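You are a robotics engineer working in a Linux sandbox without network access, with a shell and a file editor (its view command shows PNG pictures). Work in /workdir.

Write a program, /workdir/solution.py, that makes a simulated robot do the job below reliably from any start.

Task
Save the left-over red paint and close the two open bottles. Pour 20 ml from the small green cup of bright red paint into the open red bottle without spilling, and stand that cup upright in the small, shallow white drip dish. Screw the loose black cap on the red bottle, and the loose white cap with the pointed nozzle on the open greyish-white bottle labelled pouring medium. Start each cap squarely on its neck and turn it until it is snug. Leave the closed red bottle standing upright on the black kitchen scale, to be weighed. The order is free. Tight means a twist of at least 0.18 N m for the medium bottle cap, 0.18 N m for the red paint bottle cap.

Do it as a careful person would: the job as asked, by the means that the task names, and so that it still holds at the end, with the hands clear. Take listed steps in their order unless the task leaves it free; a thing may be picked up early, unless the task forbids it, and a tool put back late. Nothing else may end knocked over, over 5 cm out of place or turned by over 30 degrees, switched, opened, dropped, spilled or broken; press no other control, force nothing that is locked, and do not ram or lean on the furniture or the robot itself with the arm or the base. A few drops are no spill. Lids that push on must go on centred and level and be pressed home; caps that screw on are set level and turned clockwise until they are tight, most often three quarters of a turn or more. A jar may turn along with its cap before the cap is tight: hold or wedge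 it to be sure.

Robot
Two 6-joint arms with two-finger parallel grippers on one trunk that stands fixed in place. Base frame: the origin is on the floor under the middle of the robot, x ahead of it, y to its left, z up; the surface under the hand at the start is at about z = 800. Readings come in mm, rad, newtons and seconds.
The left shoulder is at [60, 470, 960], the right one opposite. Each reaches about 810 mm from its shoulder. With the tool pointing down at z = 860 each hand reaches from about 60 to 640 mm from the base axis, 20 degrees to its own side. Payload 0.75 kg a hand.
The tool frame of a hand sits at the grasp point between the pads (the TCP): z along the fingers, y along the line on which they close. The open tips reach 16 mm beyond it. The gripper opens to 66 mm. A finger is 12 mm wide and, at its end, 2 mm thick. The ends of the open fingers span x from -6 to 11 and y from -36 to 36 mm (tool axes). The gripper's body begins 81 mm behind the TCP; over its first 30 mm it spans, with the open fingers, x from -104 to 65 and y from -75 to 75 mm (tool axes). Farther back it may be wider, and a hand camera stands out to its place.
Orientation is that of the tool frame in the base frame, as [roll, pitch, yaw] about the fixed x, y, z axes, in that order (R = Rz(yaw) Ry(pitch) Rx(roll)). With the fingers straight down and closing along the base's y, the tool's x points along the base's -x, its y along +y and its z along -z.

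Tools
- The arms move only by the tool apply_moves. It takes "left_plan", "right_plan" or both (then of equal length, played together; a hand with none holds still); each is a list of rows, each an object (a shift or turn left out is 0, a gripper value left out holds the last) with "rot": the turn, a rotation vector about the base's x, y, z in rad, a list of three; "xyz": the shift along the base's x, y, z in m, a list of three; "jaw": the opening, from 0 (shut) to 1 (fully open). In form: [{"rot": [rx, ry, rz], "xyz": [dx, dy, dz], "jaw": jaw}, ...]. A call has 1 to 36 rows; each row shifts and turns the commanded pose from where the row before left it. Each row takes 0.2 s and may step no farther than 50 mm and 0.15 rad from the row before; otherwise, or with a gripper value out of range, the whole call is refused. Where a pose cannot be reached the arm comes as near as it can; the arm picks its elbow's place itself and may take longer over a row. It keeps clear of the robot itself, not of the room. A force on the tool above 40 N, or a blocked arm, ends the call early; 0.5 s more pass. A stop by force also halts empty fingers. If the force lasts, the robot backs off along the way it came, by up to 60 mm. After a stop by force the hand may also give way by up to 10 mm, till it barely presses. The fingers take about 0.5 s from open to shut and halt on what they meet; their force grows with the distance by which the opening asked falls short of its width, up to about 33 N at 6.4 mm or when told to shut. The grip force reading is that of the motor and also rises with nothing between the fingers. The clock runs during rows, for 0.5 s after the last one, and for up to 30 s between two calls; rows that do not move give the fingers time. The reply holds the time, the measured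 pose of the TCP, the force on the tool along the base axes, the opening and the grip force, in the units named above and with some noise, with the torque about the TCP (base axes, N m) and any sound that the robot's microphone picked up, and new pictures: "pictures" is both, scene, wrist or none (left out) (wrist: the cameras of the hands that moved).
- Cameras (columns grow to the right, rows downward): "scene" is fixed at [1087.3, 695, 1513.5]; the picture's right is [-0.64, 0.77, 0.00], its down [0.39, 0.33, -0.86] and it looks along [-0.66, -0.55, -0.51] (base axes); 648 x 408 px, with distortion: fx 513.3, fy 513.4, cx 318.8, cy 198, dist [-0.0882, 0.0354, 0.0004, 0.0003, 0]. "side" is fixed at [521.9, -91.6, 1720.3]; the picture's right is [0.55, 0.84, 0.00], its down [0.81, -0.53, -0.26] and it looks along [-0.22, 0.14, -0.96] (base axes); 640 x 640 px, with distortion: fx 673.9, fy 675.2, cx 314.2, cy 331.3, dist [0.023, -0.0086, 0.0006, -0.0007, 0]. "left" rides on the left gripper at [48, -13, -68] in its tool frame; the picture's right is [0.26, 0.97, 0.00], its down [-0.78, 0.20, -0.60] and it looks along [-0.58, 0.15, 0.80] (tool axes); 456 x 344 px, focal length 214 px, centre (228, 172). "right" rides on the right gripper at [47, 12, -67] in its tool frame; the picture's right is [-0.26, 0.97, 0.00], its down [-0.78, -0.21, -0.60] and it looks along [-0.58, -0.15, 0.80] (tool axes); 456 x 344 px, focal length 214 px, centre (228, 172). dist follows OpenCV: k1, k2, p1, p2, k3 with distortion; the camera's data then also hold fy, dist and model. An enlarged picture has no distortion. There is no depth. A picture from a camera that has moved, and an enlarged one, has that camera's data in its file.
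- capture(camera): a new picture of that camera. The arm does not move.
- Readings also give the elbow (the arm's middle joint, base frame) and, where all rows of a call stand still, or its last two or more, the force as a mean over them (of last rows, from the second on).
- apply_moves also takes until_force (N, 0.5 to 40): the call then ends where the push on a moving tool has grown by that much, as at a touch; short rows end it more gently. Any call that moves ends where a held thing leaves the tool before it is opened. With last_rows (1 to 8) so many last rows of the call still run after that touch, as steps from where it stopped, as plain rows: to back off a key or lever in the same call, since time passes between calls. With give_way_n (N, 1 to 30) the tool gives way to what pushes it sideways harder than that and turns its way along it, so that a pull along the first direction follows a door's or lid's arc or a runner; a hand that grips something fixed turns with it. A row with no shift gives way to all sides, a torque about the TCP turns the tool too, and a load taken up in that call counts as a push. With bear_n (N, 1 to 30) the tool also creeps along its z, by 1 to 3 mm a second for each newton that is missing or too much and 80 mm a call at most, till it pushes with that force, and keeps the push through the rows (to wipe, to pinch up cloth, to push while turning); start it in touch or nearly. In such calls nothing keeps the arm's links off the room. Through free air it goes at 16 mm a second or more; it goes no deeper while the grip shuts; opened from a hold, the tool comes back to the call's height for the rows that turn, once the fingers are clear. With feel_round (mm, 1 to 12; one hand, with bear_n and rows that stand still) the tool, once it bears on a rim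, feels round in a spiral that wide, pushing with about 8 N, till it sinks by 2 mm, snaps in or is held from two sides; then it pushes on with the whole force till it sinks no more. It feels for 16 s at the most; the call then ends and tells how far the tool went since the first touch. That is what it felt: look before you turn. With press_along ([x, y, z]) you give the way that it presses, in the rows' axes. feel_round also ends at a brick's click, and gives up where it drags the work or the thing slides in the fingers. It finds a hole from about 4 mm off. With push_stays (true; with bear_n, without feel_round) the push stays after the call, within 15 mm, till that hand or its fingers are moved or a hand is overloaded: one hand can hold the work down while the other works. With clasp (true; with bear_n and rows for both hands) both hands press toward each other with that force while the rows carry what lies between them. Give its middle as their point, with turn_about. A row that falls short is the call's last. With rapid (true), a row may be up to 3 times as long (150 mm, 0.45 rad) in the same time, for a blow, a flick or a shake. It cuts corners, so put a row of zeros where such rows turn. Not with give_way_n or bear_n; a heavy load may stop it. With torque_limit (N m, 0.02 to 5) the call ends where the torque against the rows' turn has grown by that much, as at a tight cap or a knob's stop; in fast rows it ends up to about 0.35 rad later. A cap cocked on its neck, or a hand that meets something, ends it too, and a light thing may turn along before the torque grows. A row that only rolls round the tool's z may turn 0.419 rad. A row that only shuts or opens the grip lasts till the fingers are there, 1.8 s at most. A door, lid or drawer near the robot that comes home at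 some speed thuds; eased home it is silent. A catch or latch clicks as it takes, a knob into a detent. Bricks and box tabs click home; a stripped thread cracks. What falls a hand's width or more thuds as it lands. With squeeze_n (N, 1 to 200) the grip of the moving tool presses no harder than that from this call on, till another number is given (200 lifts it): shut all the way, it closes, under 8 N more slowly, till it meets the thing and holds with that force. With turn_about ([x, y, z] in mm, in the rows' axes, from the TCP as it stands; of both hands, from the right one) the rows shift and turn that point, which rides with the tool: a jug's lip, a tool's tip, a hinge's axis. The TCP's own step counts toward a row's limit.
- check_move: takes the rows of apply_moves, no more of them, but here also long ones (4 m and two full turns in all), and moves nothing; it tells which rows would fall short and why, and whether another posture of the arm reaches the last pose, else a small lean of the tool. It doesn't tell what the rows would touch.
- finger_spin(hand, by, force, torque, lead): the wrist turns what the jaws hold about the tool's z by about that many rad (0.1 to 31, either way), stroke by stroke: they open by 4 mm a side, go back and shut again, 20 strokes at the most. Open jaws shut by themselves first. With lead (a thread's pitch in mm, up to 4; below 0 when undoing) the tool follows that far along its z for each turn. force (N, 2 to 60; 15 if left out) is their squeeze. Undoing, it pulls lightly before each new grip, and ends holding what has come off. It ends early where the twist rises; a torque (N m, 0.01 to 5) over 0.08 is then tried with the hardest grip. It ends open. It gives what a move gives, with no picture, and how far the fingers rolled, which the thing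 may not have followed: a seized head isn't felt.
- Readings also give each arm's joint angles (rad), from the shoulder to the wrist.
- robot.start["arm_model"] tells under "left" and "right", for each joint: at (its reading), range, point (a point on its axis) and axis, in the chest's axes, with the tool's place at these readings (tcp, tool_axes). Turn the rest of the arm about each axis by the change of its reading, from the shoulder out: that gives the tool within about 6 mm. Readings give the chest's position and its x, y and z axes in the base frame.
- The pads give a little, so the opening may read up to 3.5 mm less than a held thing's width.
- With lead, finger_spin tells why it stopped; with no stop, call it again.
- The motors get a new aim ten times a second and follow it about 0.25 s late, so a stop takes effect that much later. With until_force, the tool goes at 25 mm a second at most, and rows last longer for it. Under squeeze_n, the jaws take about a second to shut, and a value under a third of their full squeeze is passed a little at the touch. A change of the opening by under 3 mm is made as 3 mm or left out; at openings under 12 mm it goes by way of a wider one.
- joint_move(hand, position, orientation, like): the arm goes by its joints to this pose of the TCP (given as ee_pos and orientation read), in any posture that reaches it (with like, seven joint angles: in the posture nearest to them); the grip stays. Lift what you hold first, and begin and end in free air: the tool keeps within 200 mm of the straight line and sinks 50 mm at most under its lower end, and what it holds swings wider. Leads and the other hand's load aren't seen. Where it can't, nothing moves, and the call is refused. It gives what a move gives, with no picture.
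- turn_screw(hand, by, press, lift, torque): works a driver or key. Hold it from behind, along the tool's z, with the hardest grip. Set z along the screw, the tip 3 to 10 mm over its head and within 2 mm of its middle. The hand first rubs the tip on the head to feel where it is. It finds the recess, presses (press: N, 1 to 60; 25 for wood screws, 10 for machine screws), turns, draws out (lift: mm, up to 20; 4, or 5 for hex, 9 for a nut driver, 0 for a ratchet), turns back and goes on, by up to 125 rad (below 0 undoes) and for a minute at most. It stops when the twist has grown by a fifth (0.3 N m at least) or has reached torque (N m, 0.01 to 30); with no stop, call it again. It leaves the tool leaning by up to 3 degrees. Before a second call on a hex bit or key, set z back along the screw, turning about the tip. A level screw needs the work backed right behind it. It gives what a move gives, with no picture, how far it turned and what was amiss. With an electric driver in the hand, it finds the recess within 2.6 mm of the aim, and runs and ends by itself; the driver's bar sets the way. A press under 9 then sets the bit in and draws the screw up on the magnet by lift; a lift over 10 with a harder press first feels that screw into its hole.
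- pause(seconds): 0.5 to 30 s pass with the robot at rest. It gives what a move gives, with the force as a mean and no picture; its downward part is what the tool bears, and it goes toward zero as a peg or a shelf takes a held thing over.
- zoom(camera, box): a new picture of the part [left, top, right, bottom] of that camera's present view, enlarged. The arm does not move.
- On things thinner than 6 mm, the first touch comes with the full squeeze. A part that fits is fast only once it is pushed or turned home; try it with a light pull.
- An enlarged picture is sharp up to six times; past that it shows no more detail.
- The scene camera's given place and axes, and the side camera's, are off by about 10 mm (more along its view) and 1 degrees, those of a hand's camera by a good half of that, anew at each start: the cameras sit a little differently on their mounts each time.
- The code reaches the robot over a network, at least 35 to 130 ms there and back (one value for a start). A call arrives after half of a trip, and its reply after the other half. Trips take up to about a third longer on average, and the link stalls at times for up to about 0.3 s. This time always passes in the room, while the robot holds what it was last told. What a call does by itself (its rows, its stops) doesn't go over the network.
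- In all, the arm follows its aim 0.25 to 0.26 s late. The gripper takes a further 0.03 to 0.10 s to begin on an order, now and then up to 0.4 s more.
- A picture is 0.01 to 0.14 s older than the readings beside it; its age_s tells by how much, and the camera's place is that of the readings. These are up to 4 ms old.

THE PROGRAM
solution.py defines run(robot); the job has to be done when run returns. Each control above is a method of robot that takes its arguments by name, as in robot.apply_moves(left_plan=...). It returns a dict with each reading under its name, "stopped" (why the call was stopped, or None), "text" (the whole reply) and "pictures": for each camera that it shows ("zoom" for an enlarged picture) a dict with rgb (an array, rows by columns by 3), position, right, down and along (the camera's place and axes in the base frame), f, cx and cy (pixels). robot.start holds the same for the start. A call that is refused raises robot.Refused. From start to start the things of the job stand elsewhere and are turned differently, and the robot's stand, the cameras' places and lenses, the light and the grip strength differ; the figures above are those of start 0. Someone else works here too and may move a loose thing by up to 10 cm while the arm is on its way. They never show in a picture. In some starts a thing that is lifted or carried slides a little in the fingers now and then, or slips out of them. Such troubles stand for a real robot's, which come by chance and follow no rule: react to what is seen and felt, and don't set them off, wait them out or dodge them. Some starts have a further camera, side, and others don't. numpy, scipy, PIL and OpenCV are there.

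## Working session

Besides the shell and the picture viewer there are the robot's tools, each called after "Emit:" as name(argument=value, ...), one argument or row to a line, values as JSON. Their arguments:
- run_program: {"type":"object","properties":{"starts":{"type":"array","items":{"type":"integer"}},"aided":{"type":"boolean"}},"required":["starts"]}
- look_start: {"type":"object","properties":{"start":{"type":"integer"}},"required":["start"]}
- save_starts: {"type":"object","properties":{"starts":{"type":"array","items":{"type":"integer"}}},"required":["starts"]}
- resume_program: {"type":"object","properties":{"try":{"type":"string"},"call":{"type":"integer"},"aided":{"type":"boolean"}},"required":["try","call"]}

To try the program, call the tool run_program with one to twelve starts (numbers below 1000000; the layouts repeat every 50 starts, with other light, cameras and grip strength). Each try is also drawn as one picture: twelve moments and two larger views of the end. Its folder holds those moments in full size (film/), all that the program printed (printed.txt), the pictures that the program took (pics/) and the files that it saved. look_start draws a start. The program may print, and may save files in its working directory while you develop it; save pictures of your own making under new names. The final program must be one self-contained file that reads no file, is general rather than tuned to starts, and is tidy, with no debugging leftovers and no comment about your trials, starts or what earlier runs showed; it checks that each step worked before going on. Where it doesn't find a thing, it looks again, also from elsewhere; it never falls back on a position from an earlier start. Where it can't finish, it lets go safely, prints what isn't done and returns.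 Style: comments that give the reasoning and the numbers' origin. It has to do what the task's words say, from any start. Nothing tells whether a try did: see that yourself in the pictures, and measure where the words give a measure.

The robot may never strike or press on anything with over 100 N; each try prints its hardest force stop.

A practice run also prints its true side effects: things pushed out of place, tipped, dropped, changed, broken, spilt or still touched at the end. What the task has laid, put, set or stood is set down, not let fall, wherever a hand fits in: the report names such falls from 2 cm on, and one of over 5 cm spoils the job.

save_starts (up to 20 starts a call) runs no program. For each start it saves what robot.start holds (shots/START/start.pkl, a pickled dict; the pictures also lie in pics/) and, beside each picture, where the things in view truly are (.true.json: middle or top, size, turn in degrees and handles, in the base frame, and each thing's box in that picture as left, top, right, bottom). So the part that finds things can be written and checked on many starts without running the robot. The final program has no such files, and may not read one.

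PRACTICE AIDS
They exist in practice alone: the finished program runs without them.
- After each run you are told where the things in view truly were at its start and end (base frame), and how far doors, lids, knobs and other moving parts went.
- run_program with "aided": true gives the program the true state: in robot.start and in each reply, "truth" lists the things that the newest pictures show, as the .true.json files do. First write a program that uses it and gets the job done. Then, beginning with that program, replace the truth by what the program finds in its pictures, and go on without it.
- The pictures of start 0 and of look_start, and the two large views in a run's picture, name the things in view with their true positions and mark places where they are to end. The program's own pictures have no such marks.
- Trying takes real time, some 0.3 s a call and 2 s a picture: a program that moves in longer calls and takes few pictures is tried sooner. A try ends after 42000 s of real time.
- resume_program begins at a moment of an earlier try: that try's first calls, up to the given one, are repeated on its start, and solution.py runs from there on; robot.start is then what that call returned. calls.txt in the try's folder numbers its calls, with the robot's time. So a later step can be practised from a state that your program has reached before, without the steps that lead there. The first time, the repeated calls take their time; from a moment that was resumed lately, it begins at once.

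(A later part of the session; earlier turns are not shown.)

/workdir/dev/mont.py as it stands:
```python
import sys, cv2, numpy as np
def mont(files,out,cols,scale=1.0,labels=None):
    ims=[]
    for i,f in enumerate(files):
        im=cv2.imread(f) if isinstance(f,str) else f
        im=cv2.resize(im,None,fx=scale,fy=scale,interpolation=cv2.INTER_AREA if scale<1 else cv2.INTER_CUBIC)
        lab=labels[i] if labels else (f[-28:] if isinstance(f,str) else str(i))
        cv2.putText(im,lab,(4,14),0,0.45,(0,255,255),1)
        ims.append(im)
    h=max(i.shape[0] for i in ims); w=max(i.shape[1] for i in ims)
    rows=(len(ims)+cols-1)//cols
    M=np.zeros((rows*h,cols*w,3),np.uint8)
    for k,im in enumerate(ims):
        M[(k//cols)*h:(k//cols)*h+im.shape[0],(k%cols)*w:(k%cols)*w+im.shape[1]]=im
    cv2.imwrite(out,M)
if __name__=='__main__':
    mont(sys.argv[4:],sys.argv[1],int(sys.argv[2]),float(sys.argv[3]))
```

View /workdir/dev/m1.png

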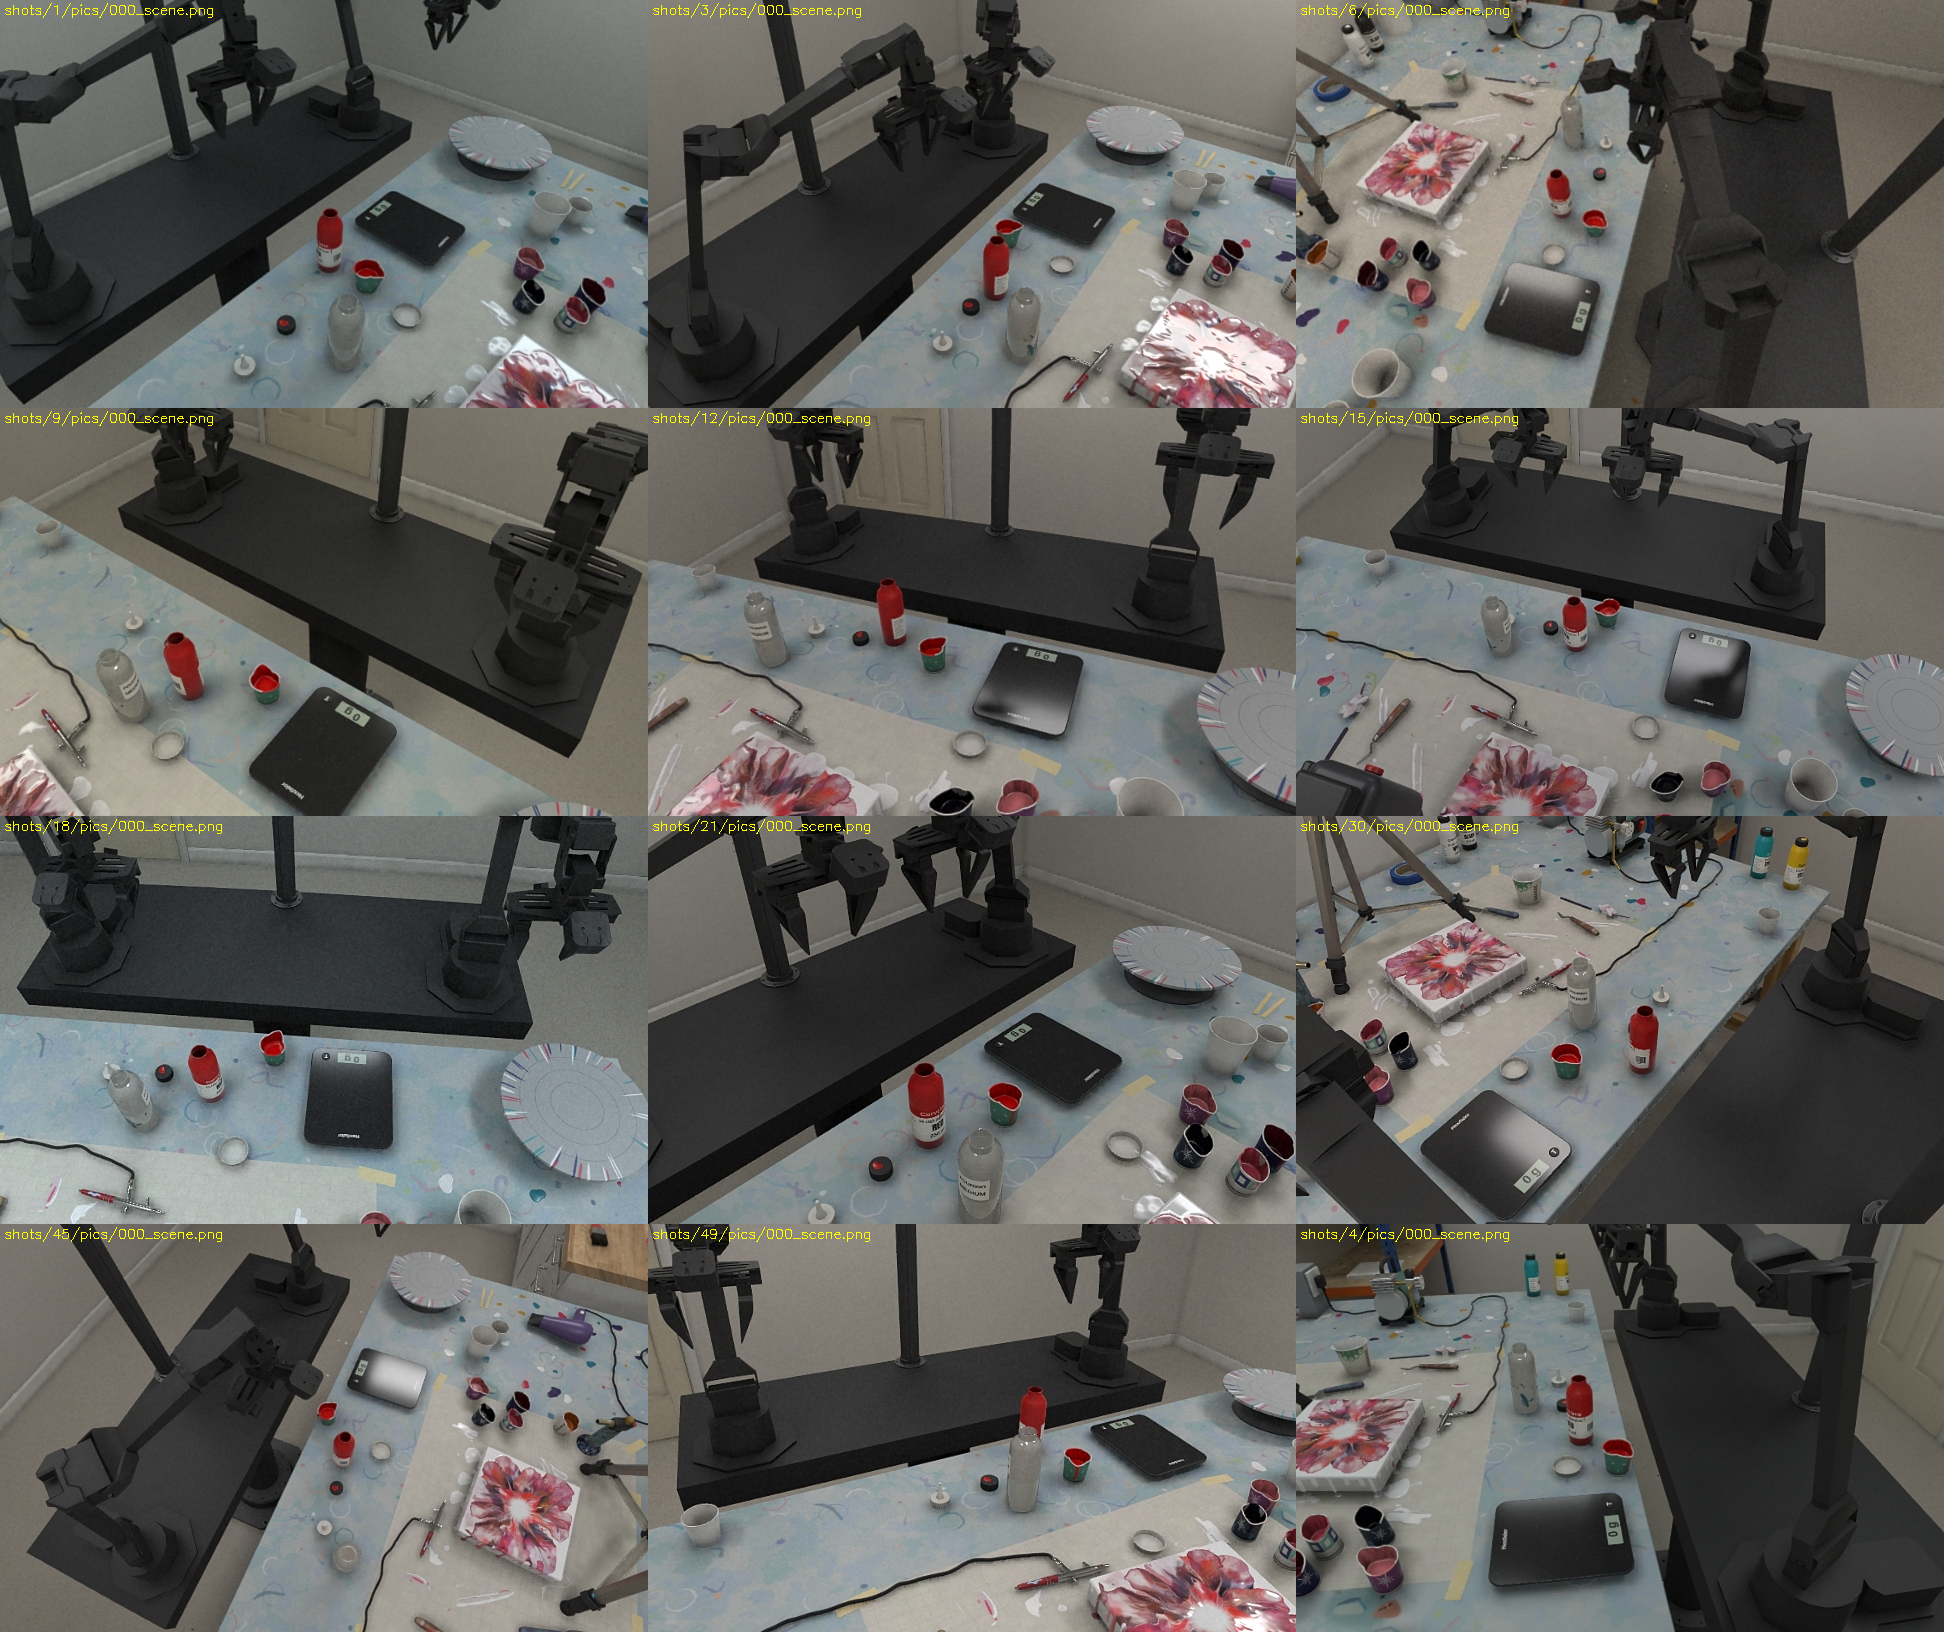

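View /workdir/dev/m2.png

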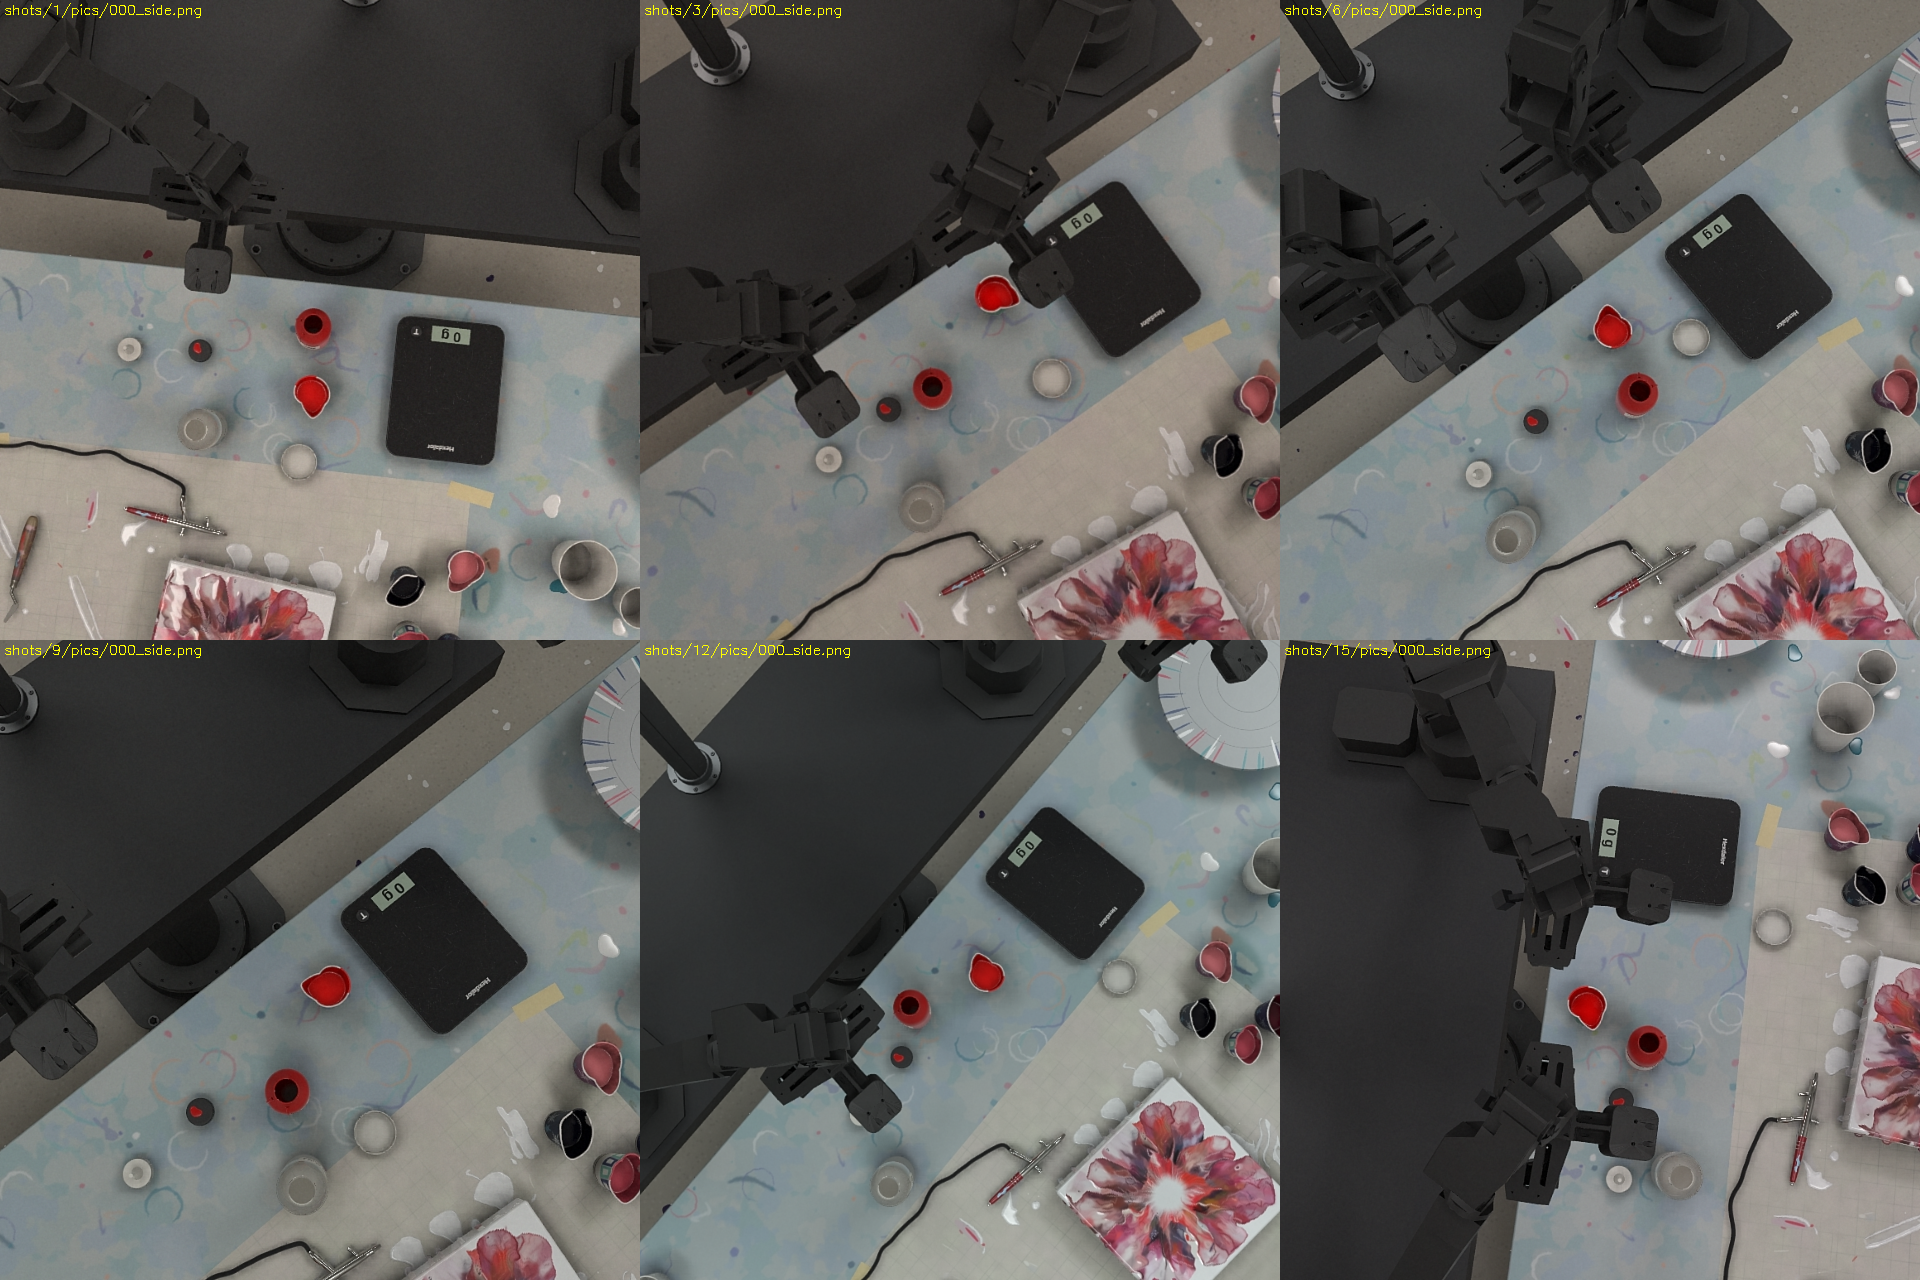

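Emit:
save_starts(
  starts=[50,51,52,53,54,55,100,101,102,103,1000,1001,1002,1003,50004,50005,900006,900007,900008,900009],
)

```text
shots/50: start.pkl, pics/000_scene.true.json, pics/000_right.true.json, pics/000_left.true.json, pics/000_side.true.json
shots/51: start.pkl, pics/000_scene.true.json, pics/000_right.true.json, pics/000_left.true.json, pics/000_side.true.json
shots/52: start.pkl, pics/000_scene.true.json, pics/000_right.true.json, pics/000_left.true.json, pics/000_side.true.json
shots/53: start.pkl, pics/000_scene.true.json, pics/000_right.true.json, pics/000_left.true.json, pics/000_side.true.json
shots/54: start.pkl, pics/000_scene.true.json, pics/000_right.true.json, pics/000_left.true.json, pics/000_side.true.json
shots/55: start.pkl, pics/000_scene.true.json, pics/000_right.true.json, pics/000_left.true.json, pics/000_side.true.json
shots/100: start.pkl, pics/000_scene.true.json, pics/000_right.true.json, pics/000_left.true.json, pics/000_side.true.json
shots/101: start.pkl, pics/000_scene.true.json, pics/000_right.true.json, pics/000_left.true.json, pics/000_side.true.json
shots/102: start.pkl, pics/000_scene.true.json, pics/000_right.true.json, pics/000_left.true.json, pics/000_side.true.json
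shots/103: start.pkl, pics/000_scene.true.json, pics/000_right.true.json, pics/000_left.true.json, pics/000_side.true.json
shots/1000: start.pkl, pics/000_scene.true.json, pics/000_right.true.json, pics/000_left.true.json, pics/000_side.true.json
shots/1001: start.pkl, pics/000_scene.true.json, pics/000_right.true.json, pics/000_left.true.json, pics/000_side.true.json
shots/1002: start.pkl, pics/000_scene.true.json, pics/000_right.true.json, pics/000_left.true.json, pics/000_side.true.json
shots/1003: start.pkl, pics/000_scene.true.json, pics/000_right.true.json, pics/000_left.true.json, pics/000_side.true.json
shots/50004: start.pkl, pics/000_scene.true.json, pics/000_right.true.json, pics/000_left.true.json, pics/000_side.true.json
shots/50005: start.pkl, pics/000_scene.true.json, pics/000_right.true.json, pics/000_left.true.json, pics/000_side.true.json
shots/900006: start.pkl, pics/000_scene.true.json, pics/000_right.true.json, pics/000_left.true.json, pics/000_side.true.json
shots/900007: start.pkl, pics/000_scene.true.json, pics/000_right.true.json, pics/000_left.true.json, pics/000_side.true.json
shots/900008: start.pkl, pics/000_scene.true.json, pics/000_right.true.json, pics/000_left.true.json, pics/000_side.true.json
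shots/900009: start.pkl, pics/000_scene.true.json, pics/000_right.true.json, pics/000_left.true.json, pics/000_side.true.json
```

```bash
cd /workdir; cat > solution.py <<'E'
import numpy as np, pickle, time
def proj(p,X):
    d=np.array(X,float)-p['position']
    return p['cx']+p['f']*(d@p['right'])/(d@p['along']), p['cy']+p['f']*(d@p['down'])/(d@p['along'])
def run(robot):
    print(dir(robot))
    s=robot.start
    print(s.keys())
    T={t['name']:t for t in s['truth']} if isinstance(s['truth'],list) else s['truth']
    print(T)
    out=[]
    for cam in ('scene','side'):
        p=s['pictures'][cam]
        for n in ['red paint cup','red paint bottle','pouring medium bottle','shallow drip dish','red paint bottle cap','medium bottle cap']:
            c=T[n]['centre']
            u,v=proj(p,c)
            d=np.linalg.norm(np.array(c)-p['position'])
            h=max(p['f']*max(T[n]['size'])*0.7/d,20)
            r=robot.zoom(camera=cam,box=[int(u-h),int(v-h),int(u+h),int(v+h)])
            z=r['pictures']['zoom']
            print(n,cam,h,r['time_s'] if 'time_s' in r else None,{k:(x.shape if k=='rgb' else x) for k,x in z.items()})
    print(r['text'], r.keys())
    r=robot.apply_moves(left_plan=[{"xyz":[0,0.04,0]}]*3,pictures='none')
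    print(r['text'], r.keys())
    r=robot.check_move(left_plan=[{"xyz":[0,0.04,0]},{"xyz":[0.9,0.04,0]}])
    print(r['text'], r.keys())
    r=robot.pause(seconds=1)
    print(r['text'], r.keys())
E
```

```text
(no output)
```

Emit:
run_program(
  starts=[21],
  aided=true,
)

```text
start 21: the program crashed; ended at 0 s after 3 calls; force stops 0; side effects: none; picture: runs/005_start21/film.png
truly, at the start (base frame, mm): red paint cup middle [417.0, 74.0, 827.0], turned -44.0 degrees; red paint bottle middle [360.0, -43.0, 874.0], turned 88.0 degrees; shallow drip dish middle [596.0, 162.0, 806.0], turned -42.0 degrees; pouring medium bottle middle [513.0, -82.0, 880.0], turned 1.0 degrees; kitchen scale pan top [398.0, 250.0, 818.0], turned -90.0 degrees; kitchen scale tare button middle [294.0, 195.0, 819.0], slid to -0.0 (shut 0.0, open 2.0); red paint bottle cap middle [360.0, -140.0, 808.0], turned -90.0 degrees; medium bottle cap middle [370.0, -250.0, 823.0], turned -90.0 degrees; kitchen scale middle [380.0, 250.0, 809.0], turned -90.0 degrees
truly, at the end (base frame, mm): red paint cup middle [417.0, 74.0, 827.0], turned -44.0 degrees; red paint bottle middle [360.0, -43.0, 874.0], turned 88.0 degrees; shallow drip dish middle [596.0, 162.0, 806.0], turned -42.0 degrees; pouring medium bottle middle [513.0, -82.0, 880.0], turned 1.0 degrees; kitchen scale pan top [398.0, 250.0, 818.0], turned -90.0 degrees; kitchen scale tare button middle [294.0, 195.0, 819.0], slid to -0.0 (shut 0.0, open 2.0); red paint bottle cap middle [360.0, -140.0, 808.0], turned -90.0 degrees; medium bottle cap middle [370.0, -250.0, 823.0], turned -90.0 degrees; kitchen scale middle [380.0, 250.0, 809.0], turned -90.0 degrees
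truly, parts that move: kitchen scale tare button slides from 0 (shut) to 2 (open) mm: -0 at the start, -0 to -0 on the way, -0 at the end
'centre': [360.0, -43.0, 874.0], 'size': [53.0, 53.0, 149.0], 'yaw': 88.0, 'tilt': 0, 'foot_top_z': [800.0, 949.0]}, 'shallow drip dish': {'name': 'shallow drip dish', 'centre': [596.0, 162.0, 806.0], 'size': [56.0, 55.0, 11.0], 'yaw': -42.0, 'tilt': 0, 'foot_top_z': [800.0, 811.0]}, 'pouring medium bottle': {'name': 'pouring medium bottle', 'centre': [513.0, -82.0, 880.0], 'size': [60.0, 60.0, 160.0], 'yaw': 1.0, 'tilt': 0, 'foot_top_z': [800.0, 960.0]}, 'kitchen scale pan': {'name': 'kitchen scale pan', 'top': [398.0, 250.0, 818.0], 'size': [146.0, 140.0], 'yaw': -90.0}, 'kitchen scale tare button': {'name': 'kitchen scale tare button', 'centre': [294.0, 195.0, 819.0], 'handles': [[294.0, 195.0, 821.0]], 'moves': 'slides', 'axis': [0.0, 0.0, -1.0], 'now': -0.0, 'shut_open': [0.0, 2.0]}, 'red paint bottle cap': {'name': 'red paint bottle cap', 'centre': [360.0, -140.0, 808.0], 'size': [36.0, 36.0, 16.0], 'yaw': -90.0, 'tilt': 0, 'foot_top_z': [800.0, 816.0]}, 'medium bottle cap': {'name': 'medium bottle cap', 'centre': [370.0, -250.0, 823.0], 'size': [37.0, 37.0, 47.0], 'yaw': -90.0, 'tilt': 0, 'foot_top_z': [800.0, 847.0]}, 'kitchen scale': {'name': 'kitchen scale', 'centre': [380.0, 250.0, 809.0], 'size': [170.0, 220.0, 18.0], 'yaw': -90.0, 'tilt': 0, 'foot_top_z': [800.0, 818.0]}}
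red paint cup scene 24.360338588306295 None {'position': array([ 804.1, -392.2, 1451.6]), 'right': array([0.6965, 0.7176, 0.    ]), 'down': array([ 0.4301, -0.4175, -0.8004]), 'along': array([-0.5744,  0.5575, -0.5994]), 'f': 4264.0, 'cx': 1.3, 'cy': -482.2, 'age_s': 0.095, 'rgb': (411, 648, 3)}
red paint bottle scene 66.26279555137172 None {'position': array([ 804.1, -392.2, 1451.6]), 'right': array([0.6965, 0.7176, 0.    ]), 'down': array([ 0.4301, -0.4175, -0.8004]), 'along': array([-0.5744,  0.5575, -0.5994]), 'f': 1566.9, 'cx': 442.2, 'cy': -42.9, 'age_s': 0.091, 'rgb': (411, 648, 3)}
Traceback (most recent call last):
  File "solution.py", line 19, in run
    r=robot.zoom(camera=cam,box=[int(u-h),int(v-h),int(u+h),int(v+h)])
Refused: 431 is not a number from 0 to 408
```

```bash
cd /workdir; cat > solution.py <<'E'
import numpy as np, pickle, time
def proj(p,X):
    d=np.array(X,float)-p['position']
    return p['cx']+p['f']*(d@p['right'])/(d@p['along']), p['cy']+p['f']*(d@p['down'])/(d@p['along'])
def run(robot):
    s=robot.start
    T={t['name']:t for t in s['truth']}
    for cam in ('scene','side'):
        p=s['pictures'][cam]
        H,W=p['rgb'].shape[:2]
        for n in ['red paint cup','red paint bottle','pouring medium bottle','shallow drip dish','red paint bottle cap','medium bottle cap']:
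            c=T[n]['centre']
            u,v=proj(p,c)
            d=np.linalg.norm(np.array(c)-p['position'])
            h=max(p['f']*max(T[n]['size'])*0.6/d,25)
            r=robot.zoom(camera=cam,box=[int(max(0,u-h)),int(max(0,v-h)),int(min(W,u+h)),int(min(H,v+h))])
            z=r['pictures']['zoom']
            print(n,cam,round(h),z['f'],z['rgb'].shape)
    print(r['text'], r.keys())
    r=robot.apply_moves(left_plan=[{"xyz":[0,0.04,0]}]*3,pictures='none')
    print(r['text'], r.keys())
    r=robot.check_move(left_plan=[{"xyz":[0,0.04,0]},{"xyz":[0.9,0.04,0]}])
    print(r['text'], r.keys())
    r=robot.pause(seconds=1)
    print(r['text'], r.keys())
E
```

```text
(no output)
```

Emit:
run_program(
  starts=[21],
  aided=true,
)

```text
start 21: the program ran to its end; ended at 4 s after 15 calls; force stops 0; side effects: none; picture: runs/006_start21/film.png
truly, at the start (base frame, mm): red paint cup middle [417.0, 74.0, 827.0], turned -44.0 degrees; red paint bottle middle [360.0, -43.0, 874.0], turned 88.0 degrees; shallow drip dish middle [596.0, 162.0, 806.0], turned -42.0 degrees; pouring medium bottle middle [513.0, -82.0, 880.0], turned 1.0 degrees; kitchen scale pan top [398.0, 250.0, 818.0], turned -90.0 degrees; kitchen scale tare button middle [294.0, 195.0, 819.0], slid to -0.0 (shut 0.0, open 2.0); red paint bottle cap middle [360.0, -140.0, 808.0], turned -90.0 degrees; medium bottle cap middle [370.0, -250.0, 823.0], turned -90.0 degrees; kitchen scale middle [380.0, 250.0, 809.0], turned -90.0 degrees
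truly, at the end (base frame, mm): red paint cup middle [417.0, 74.0, 827.0], turned -44.0 degrees; red paint bottle middle [360.0, -43.0, 874.0], turned 88.0 degrees; shallow drip dish middle [596.0, 162.0, 806.0], turned -42.0 degrees; pouring medium bottle middle [513.0, -82.0, 880.0], turned 1.0 degrees; kitchen scale pan top [398.0, 250.0, 818.0], turned -90.0 degrees; kitchen scale tare button middle [294.0, 195.0, 819.0], slid to -0.0 (shut 0.0, open 2.0); kitchen scale middle [380.0, 250.0, 809.0], turned -90.0 degrees; red paint bottle cap middle [360.0, -140.0, 808.0], turned -90.0 degrees; medium bottle cap middle [370.0, -250.0, 823.0], turned -90.0 degrees
truly, parts that move: kitchen scale tare button slides from 0 (shut) to 2 (open) mm: -0 at the start, -0 to -0 on the way, -0 at the end
.883, 0.031, 0.0, 1.216, 0.003, 1.92, 0.881]
left_elbow: [104.0, 417.1, 1257.9]
right_ee_pos: [271.5, -103.0, 1155.4]
right_orientation: [-3.133, -0.007, -3.141]
right_wrist_force: [-6.0, -7.4, -8.1]
right_wrist_torque: [0.24, -0.22, -0.02]
right_finger_gap: 66.0
right_finger_force: 0.1
right_joint angles: [1.047, 0.342, 0.0, 0.771, 0.003, 2.04, 1.047]
right_elbow: [138.0, -333.9, 1223.1]
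left joints allow a turn about the tool's z of: [3.84, -2.094]
chest position: [-0.2, -0.0, 960.1]
chest axes: [[1.0, 0.0, 0.0], [0.0, 1.0, 0.0], [0.0, 0.0, 1.0]] dict_keys(['stopped', 'text', 'time_s', 'left_ee_pos', 'left_orientation', 'left_wrist_force', 'left_wrist_torque', 'left_finger_gap', 'left_finger_force', 'left_joint angles', 'left_elbow', 'right_ee_pos', 'right_orientation', 'right_wrist_force', 'right_wrist_torque', 'right_finger_gap', 'right_finger_force', 'right_joint angles', 'right_elbow', "left joints allow a turn about the tool's z of", 'chest position', 'chest axes', 'truth', 'pictures'])
left hand would fall short: row 2 (row 2: joint 5 at its end (1 is at the shoulder); short by 719.0 mm and 0.0 rad; no clear posture reaches the last pose from here) dict_keys(['stopped', 'text', 'left hand would fall short', 'truth', 'pictures'])
time_s: 4.4
left_ee_pos: [280.8, 201.7, 1152.6]
left_orientation: [3.123, -0.019, 3.14]
left_wrist_force: [10.0, -14.2, 12.2]
left_mean force: [10.72, -14.03, 12.34]
left_wrist_torque: [0.24, 0.23, 0.03]
left_finger_gap: 66.0
left_finger_force: 0.0
left_joint angles: [0.881, 0.028, 0.0, 1.223, 0.003, 1.916, 0.88]
left_elbow: [103.0, 417.8, 1257.9]
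right_ee_pos: [271.6, -103.1, 1155.5]
right_orientation: [-3.133, -0.007, -3.141]
right_wrist_force: [-4.8, -6.2, -7.5]
right_mean force: [-4.8, -7.25, -7.62]
right_wrist_torque: [0.24, -0.19, -0.04]
right_finger_gap: 66.0
right_finger_force: 0.1
right_joint angles: [1.047, 0.342, 0.0, 0.77, 0.003, 2.04, 1.047]
right_elbow: [138.0, -333.9, 1223.1]
chest position: [-0.2, -0.0, 960.1]
chest axes: [[1.0, 0.0, 0.0], [0.0, 1.0, 0.0], [0.0, 0.0, 1.0]] dict_keys(['stopped', 'text', 'time_s', 'left_ee_pos', 'left_orientation', 'left_wrist_force', 'left_mean force', 'left_wrist_torque', 'left_finger_gap', 'left_finger_force', 'left_joint angles', 'left_elbow', 'right_ee_pos', 'right_orientation', 'right_wrist_force', 'right_mean force', 'right_wrist_torque', 'right_finger_gap', 'right_finger_force', 'right_joint angles', 'right_elbow', 'chest position', 'chest axes', 'truth', 'pictures'])
```

```bash
cd /workdir; ls runs/006_start21 runs/006_start21/*; cat runs/006_start21/calls.txt | cut -c1-200; head -c 1500 runs/006_start21/printed.txt; python3 dev/mont.py dev/m1.png 3 1 runs/006_start21/pics/*zoom*.png
```

```text
runs/006_start21/calls.txt
runs/006_start21/film.png
runs/006_start21/printed.txt
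runs/006_start21/solution.py

runs/006_start21:
calls.txt
film
film.png
pics
printed.txt
solution.py

runs/006_start21/film:
00_0s.png
01_0s.png
02_0s.png
03_0s.png
04_0s.png
05_0s.png
06_4s.png
07_4s.png
08_4s.png
09_4s.png
10_4s.png
11_4s.png

runs/006_start21/pics:
000_left.json
000_left.png
000_right.json
000_right.png
000_scene.json
000_scene.png
000_side.json
000_side.png
001_zoom.json
001_zoom.png
002_zoom.json
002_zoom.png
003_zoom.json
003_zoom.png
004_zoom.json
004_zoom.png
005_zoom.json
005_zoom.png
006_zoom.json
006_zoom.png
007_zoom.json
007_zoom.png
008_zoom.json
008_zoom.png
009_zoom.json
009_zoom.png
010_zoom.json
010_zoom.png
011_zoom.json
011_zoom.png
012_zoom.json
012_zoom.png
1 0.1 s zoom
2 0.2 s zoom
3 0.3 s zoom
4 0.5 s zoom
5 0.6 s zoom
6 0.7 s zoom
7 0.8 s zoom
8 1.0 s zoom
9 1.1 s zoom
10 1.2 s zoom
11 1.3 s zoom
12 1.5 s zoom
13 2.7 s apply_moves
14 2.8 s check_move
15 4.4 s pause
red paint cup scene 25 4176.6 (411, 648, 3)
red paint bottle scene 57 1845.8 (411, 648, 3)
pouring medium bottle scene 69 1619.8 (411, 648, 3)
shallow drip dish scene 25 4072.4 (411, 648, 3)
red paint bottle cap scene 25 4092.8 (411, 648, 3)
medium bottle cap scene 25 4155.4 (411, 648, 3)
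red paint cup side 25 11160.1 (640, 640, 3)
red paint bottle side 64 4397.3 (640, 640, 3)
pouring medium bottle side 69 4049.7 (640, 640, 3)
shallow drip dish side 25 11160.1 (640, 640, 3)
red paint bottle cap side 25 11178.6 (640, 640, 3)
medium bottle cap side 25 11197.0 (640, 640, 3)
12.84 times; it has an f, cx and cy of its own dict_keys(['stopped', 'text', '12.84 times; it has an f, cx and cy of its own', 'truth', 'pictures'])
time_s: 2.7
left_ee_pos: [281.0, 200.5, 1153.7]
left_orientation: [3.124, -0.017, 3.14]
left_wrist_force: [10.9, -13.4, 12.3]
left_wrist_torque: [0.26, 0.3, 0.01]
left_finger_gap: 66.0
left_finger_force: 0.1
left_joint angles: [0.883, 0.031, 0.0, 1.216, 0.003, 1.92, 0.881]
left_elbow: [104.0, 417.1, 1257.9]
right_ee_pos: [271.5, -103.0, 1155.4]
right_orientation: [-3.133, -0.007, -3.141]
right_wrist_force: [-6.0, -7.4, -8.1]
right_wrist_torque: [0.24, -0.22, -0.02]
right_finger_gap: 66.0
right_finger_force: 0.1
right_joint angles: [1.047, 0.342, 0.0, 0.771, 0.003, 2.04, 1.047]
right_elbow: [138.0, -333.9, 1223.1]
left joints allow a turn about the tool's z of: [3.84, -2.094]
chest position: [-0.2, -0.0, 960.1]
chest axes: [[1.0, 0.0, 0.0], [0.0, 1.0, 0.0], [0.0, 
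```

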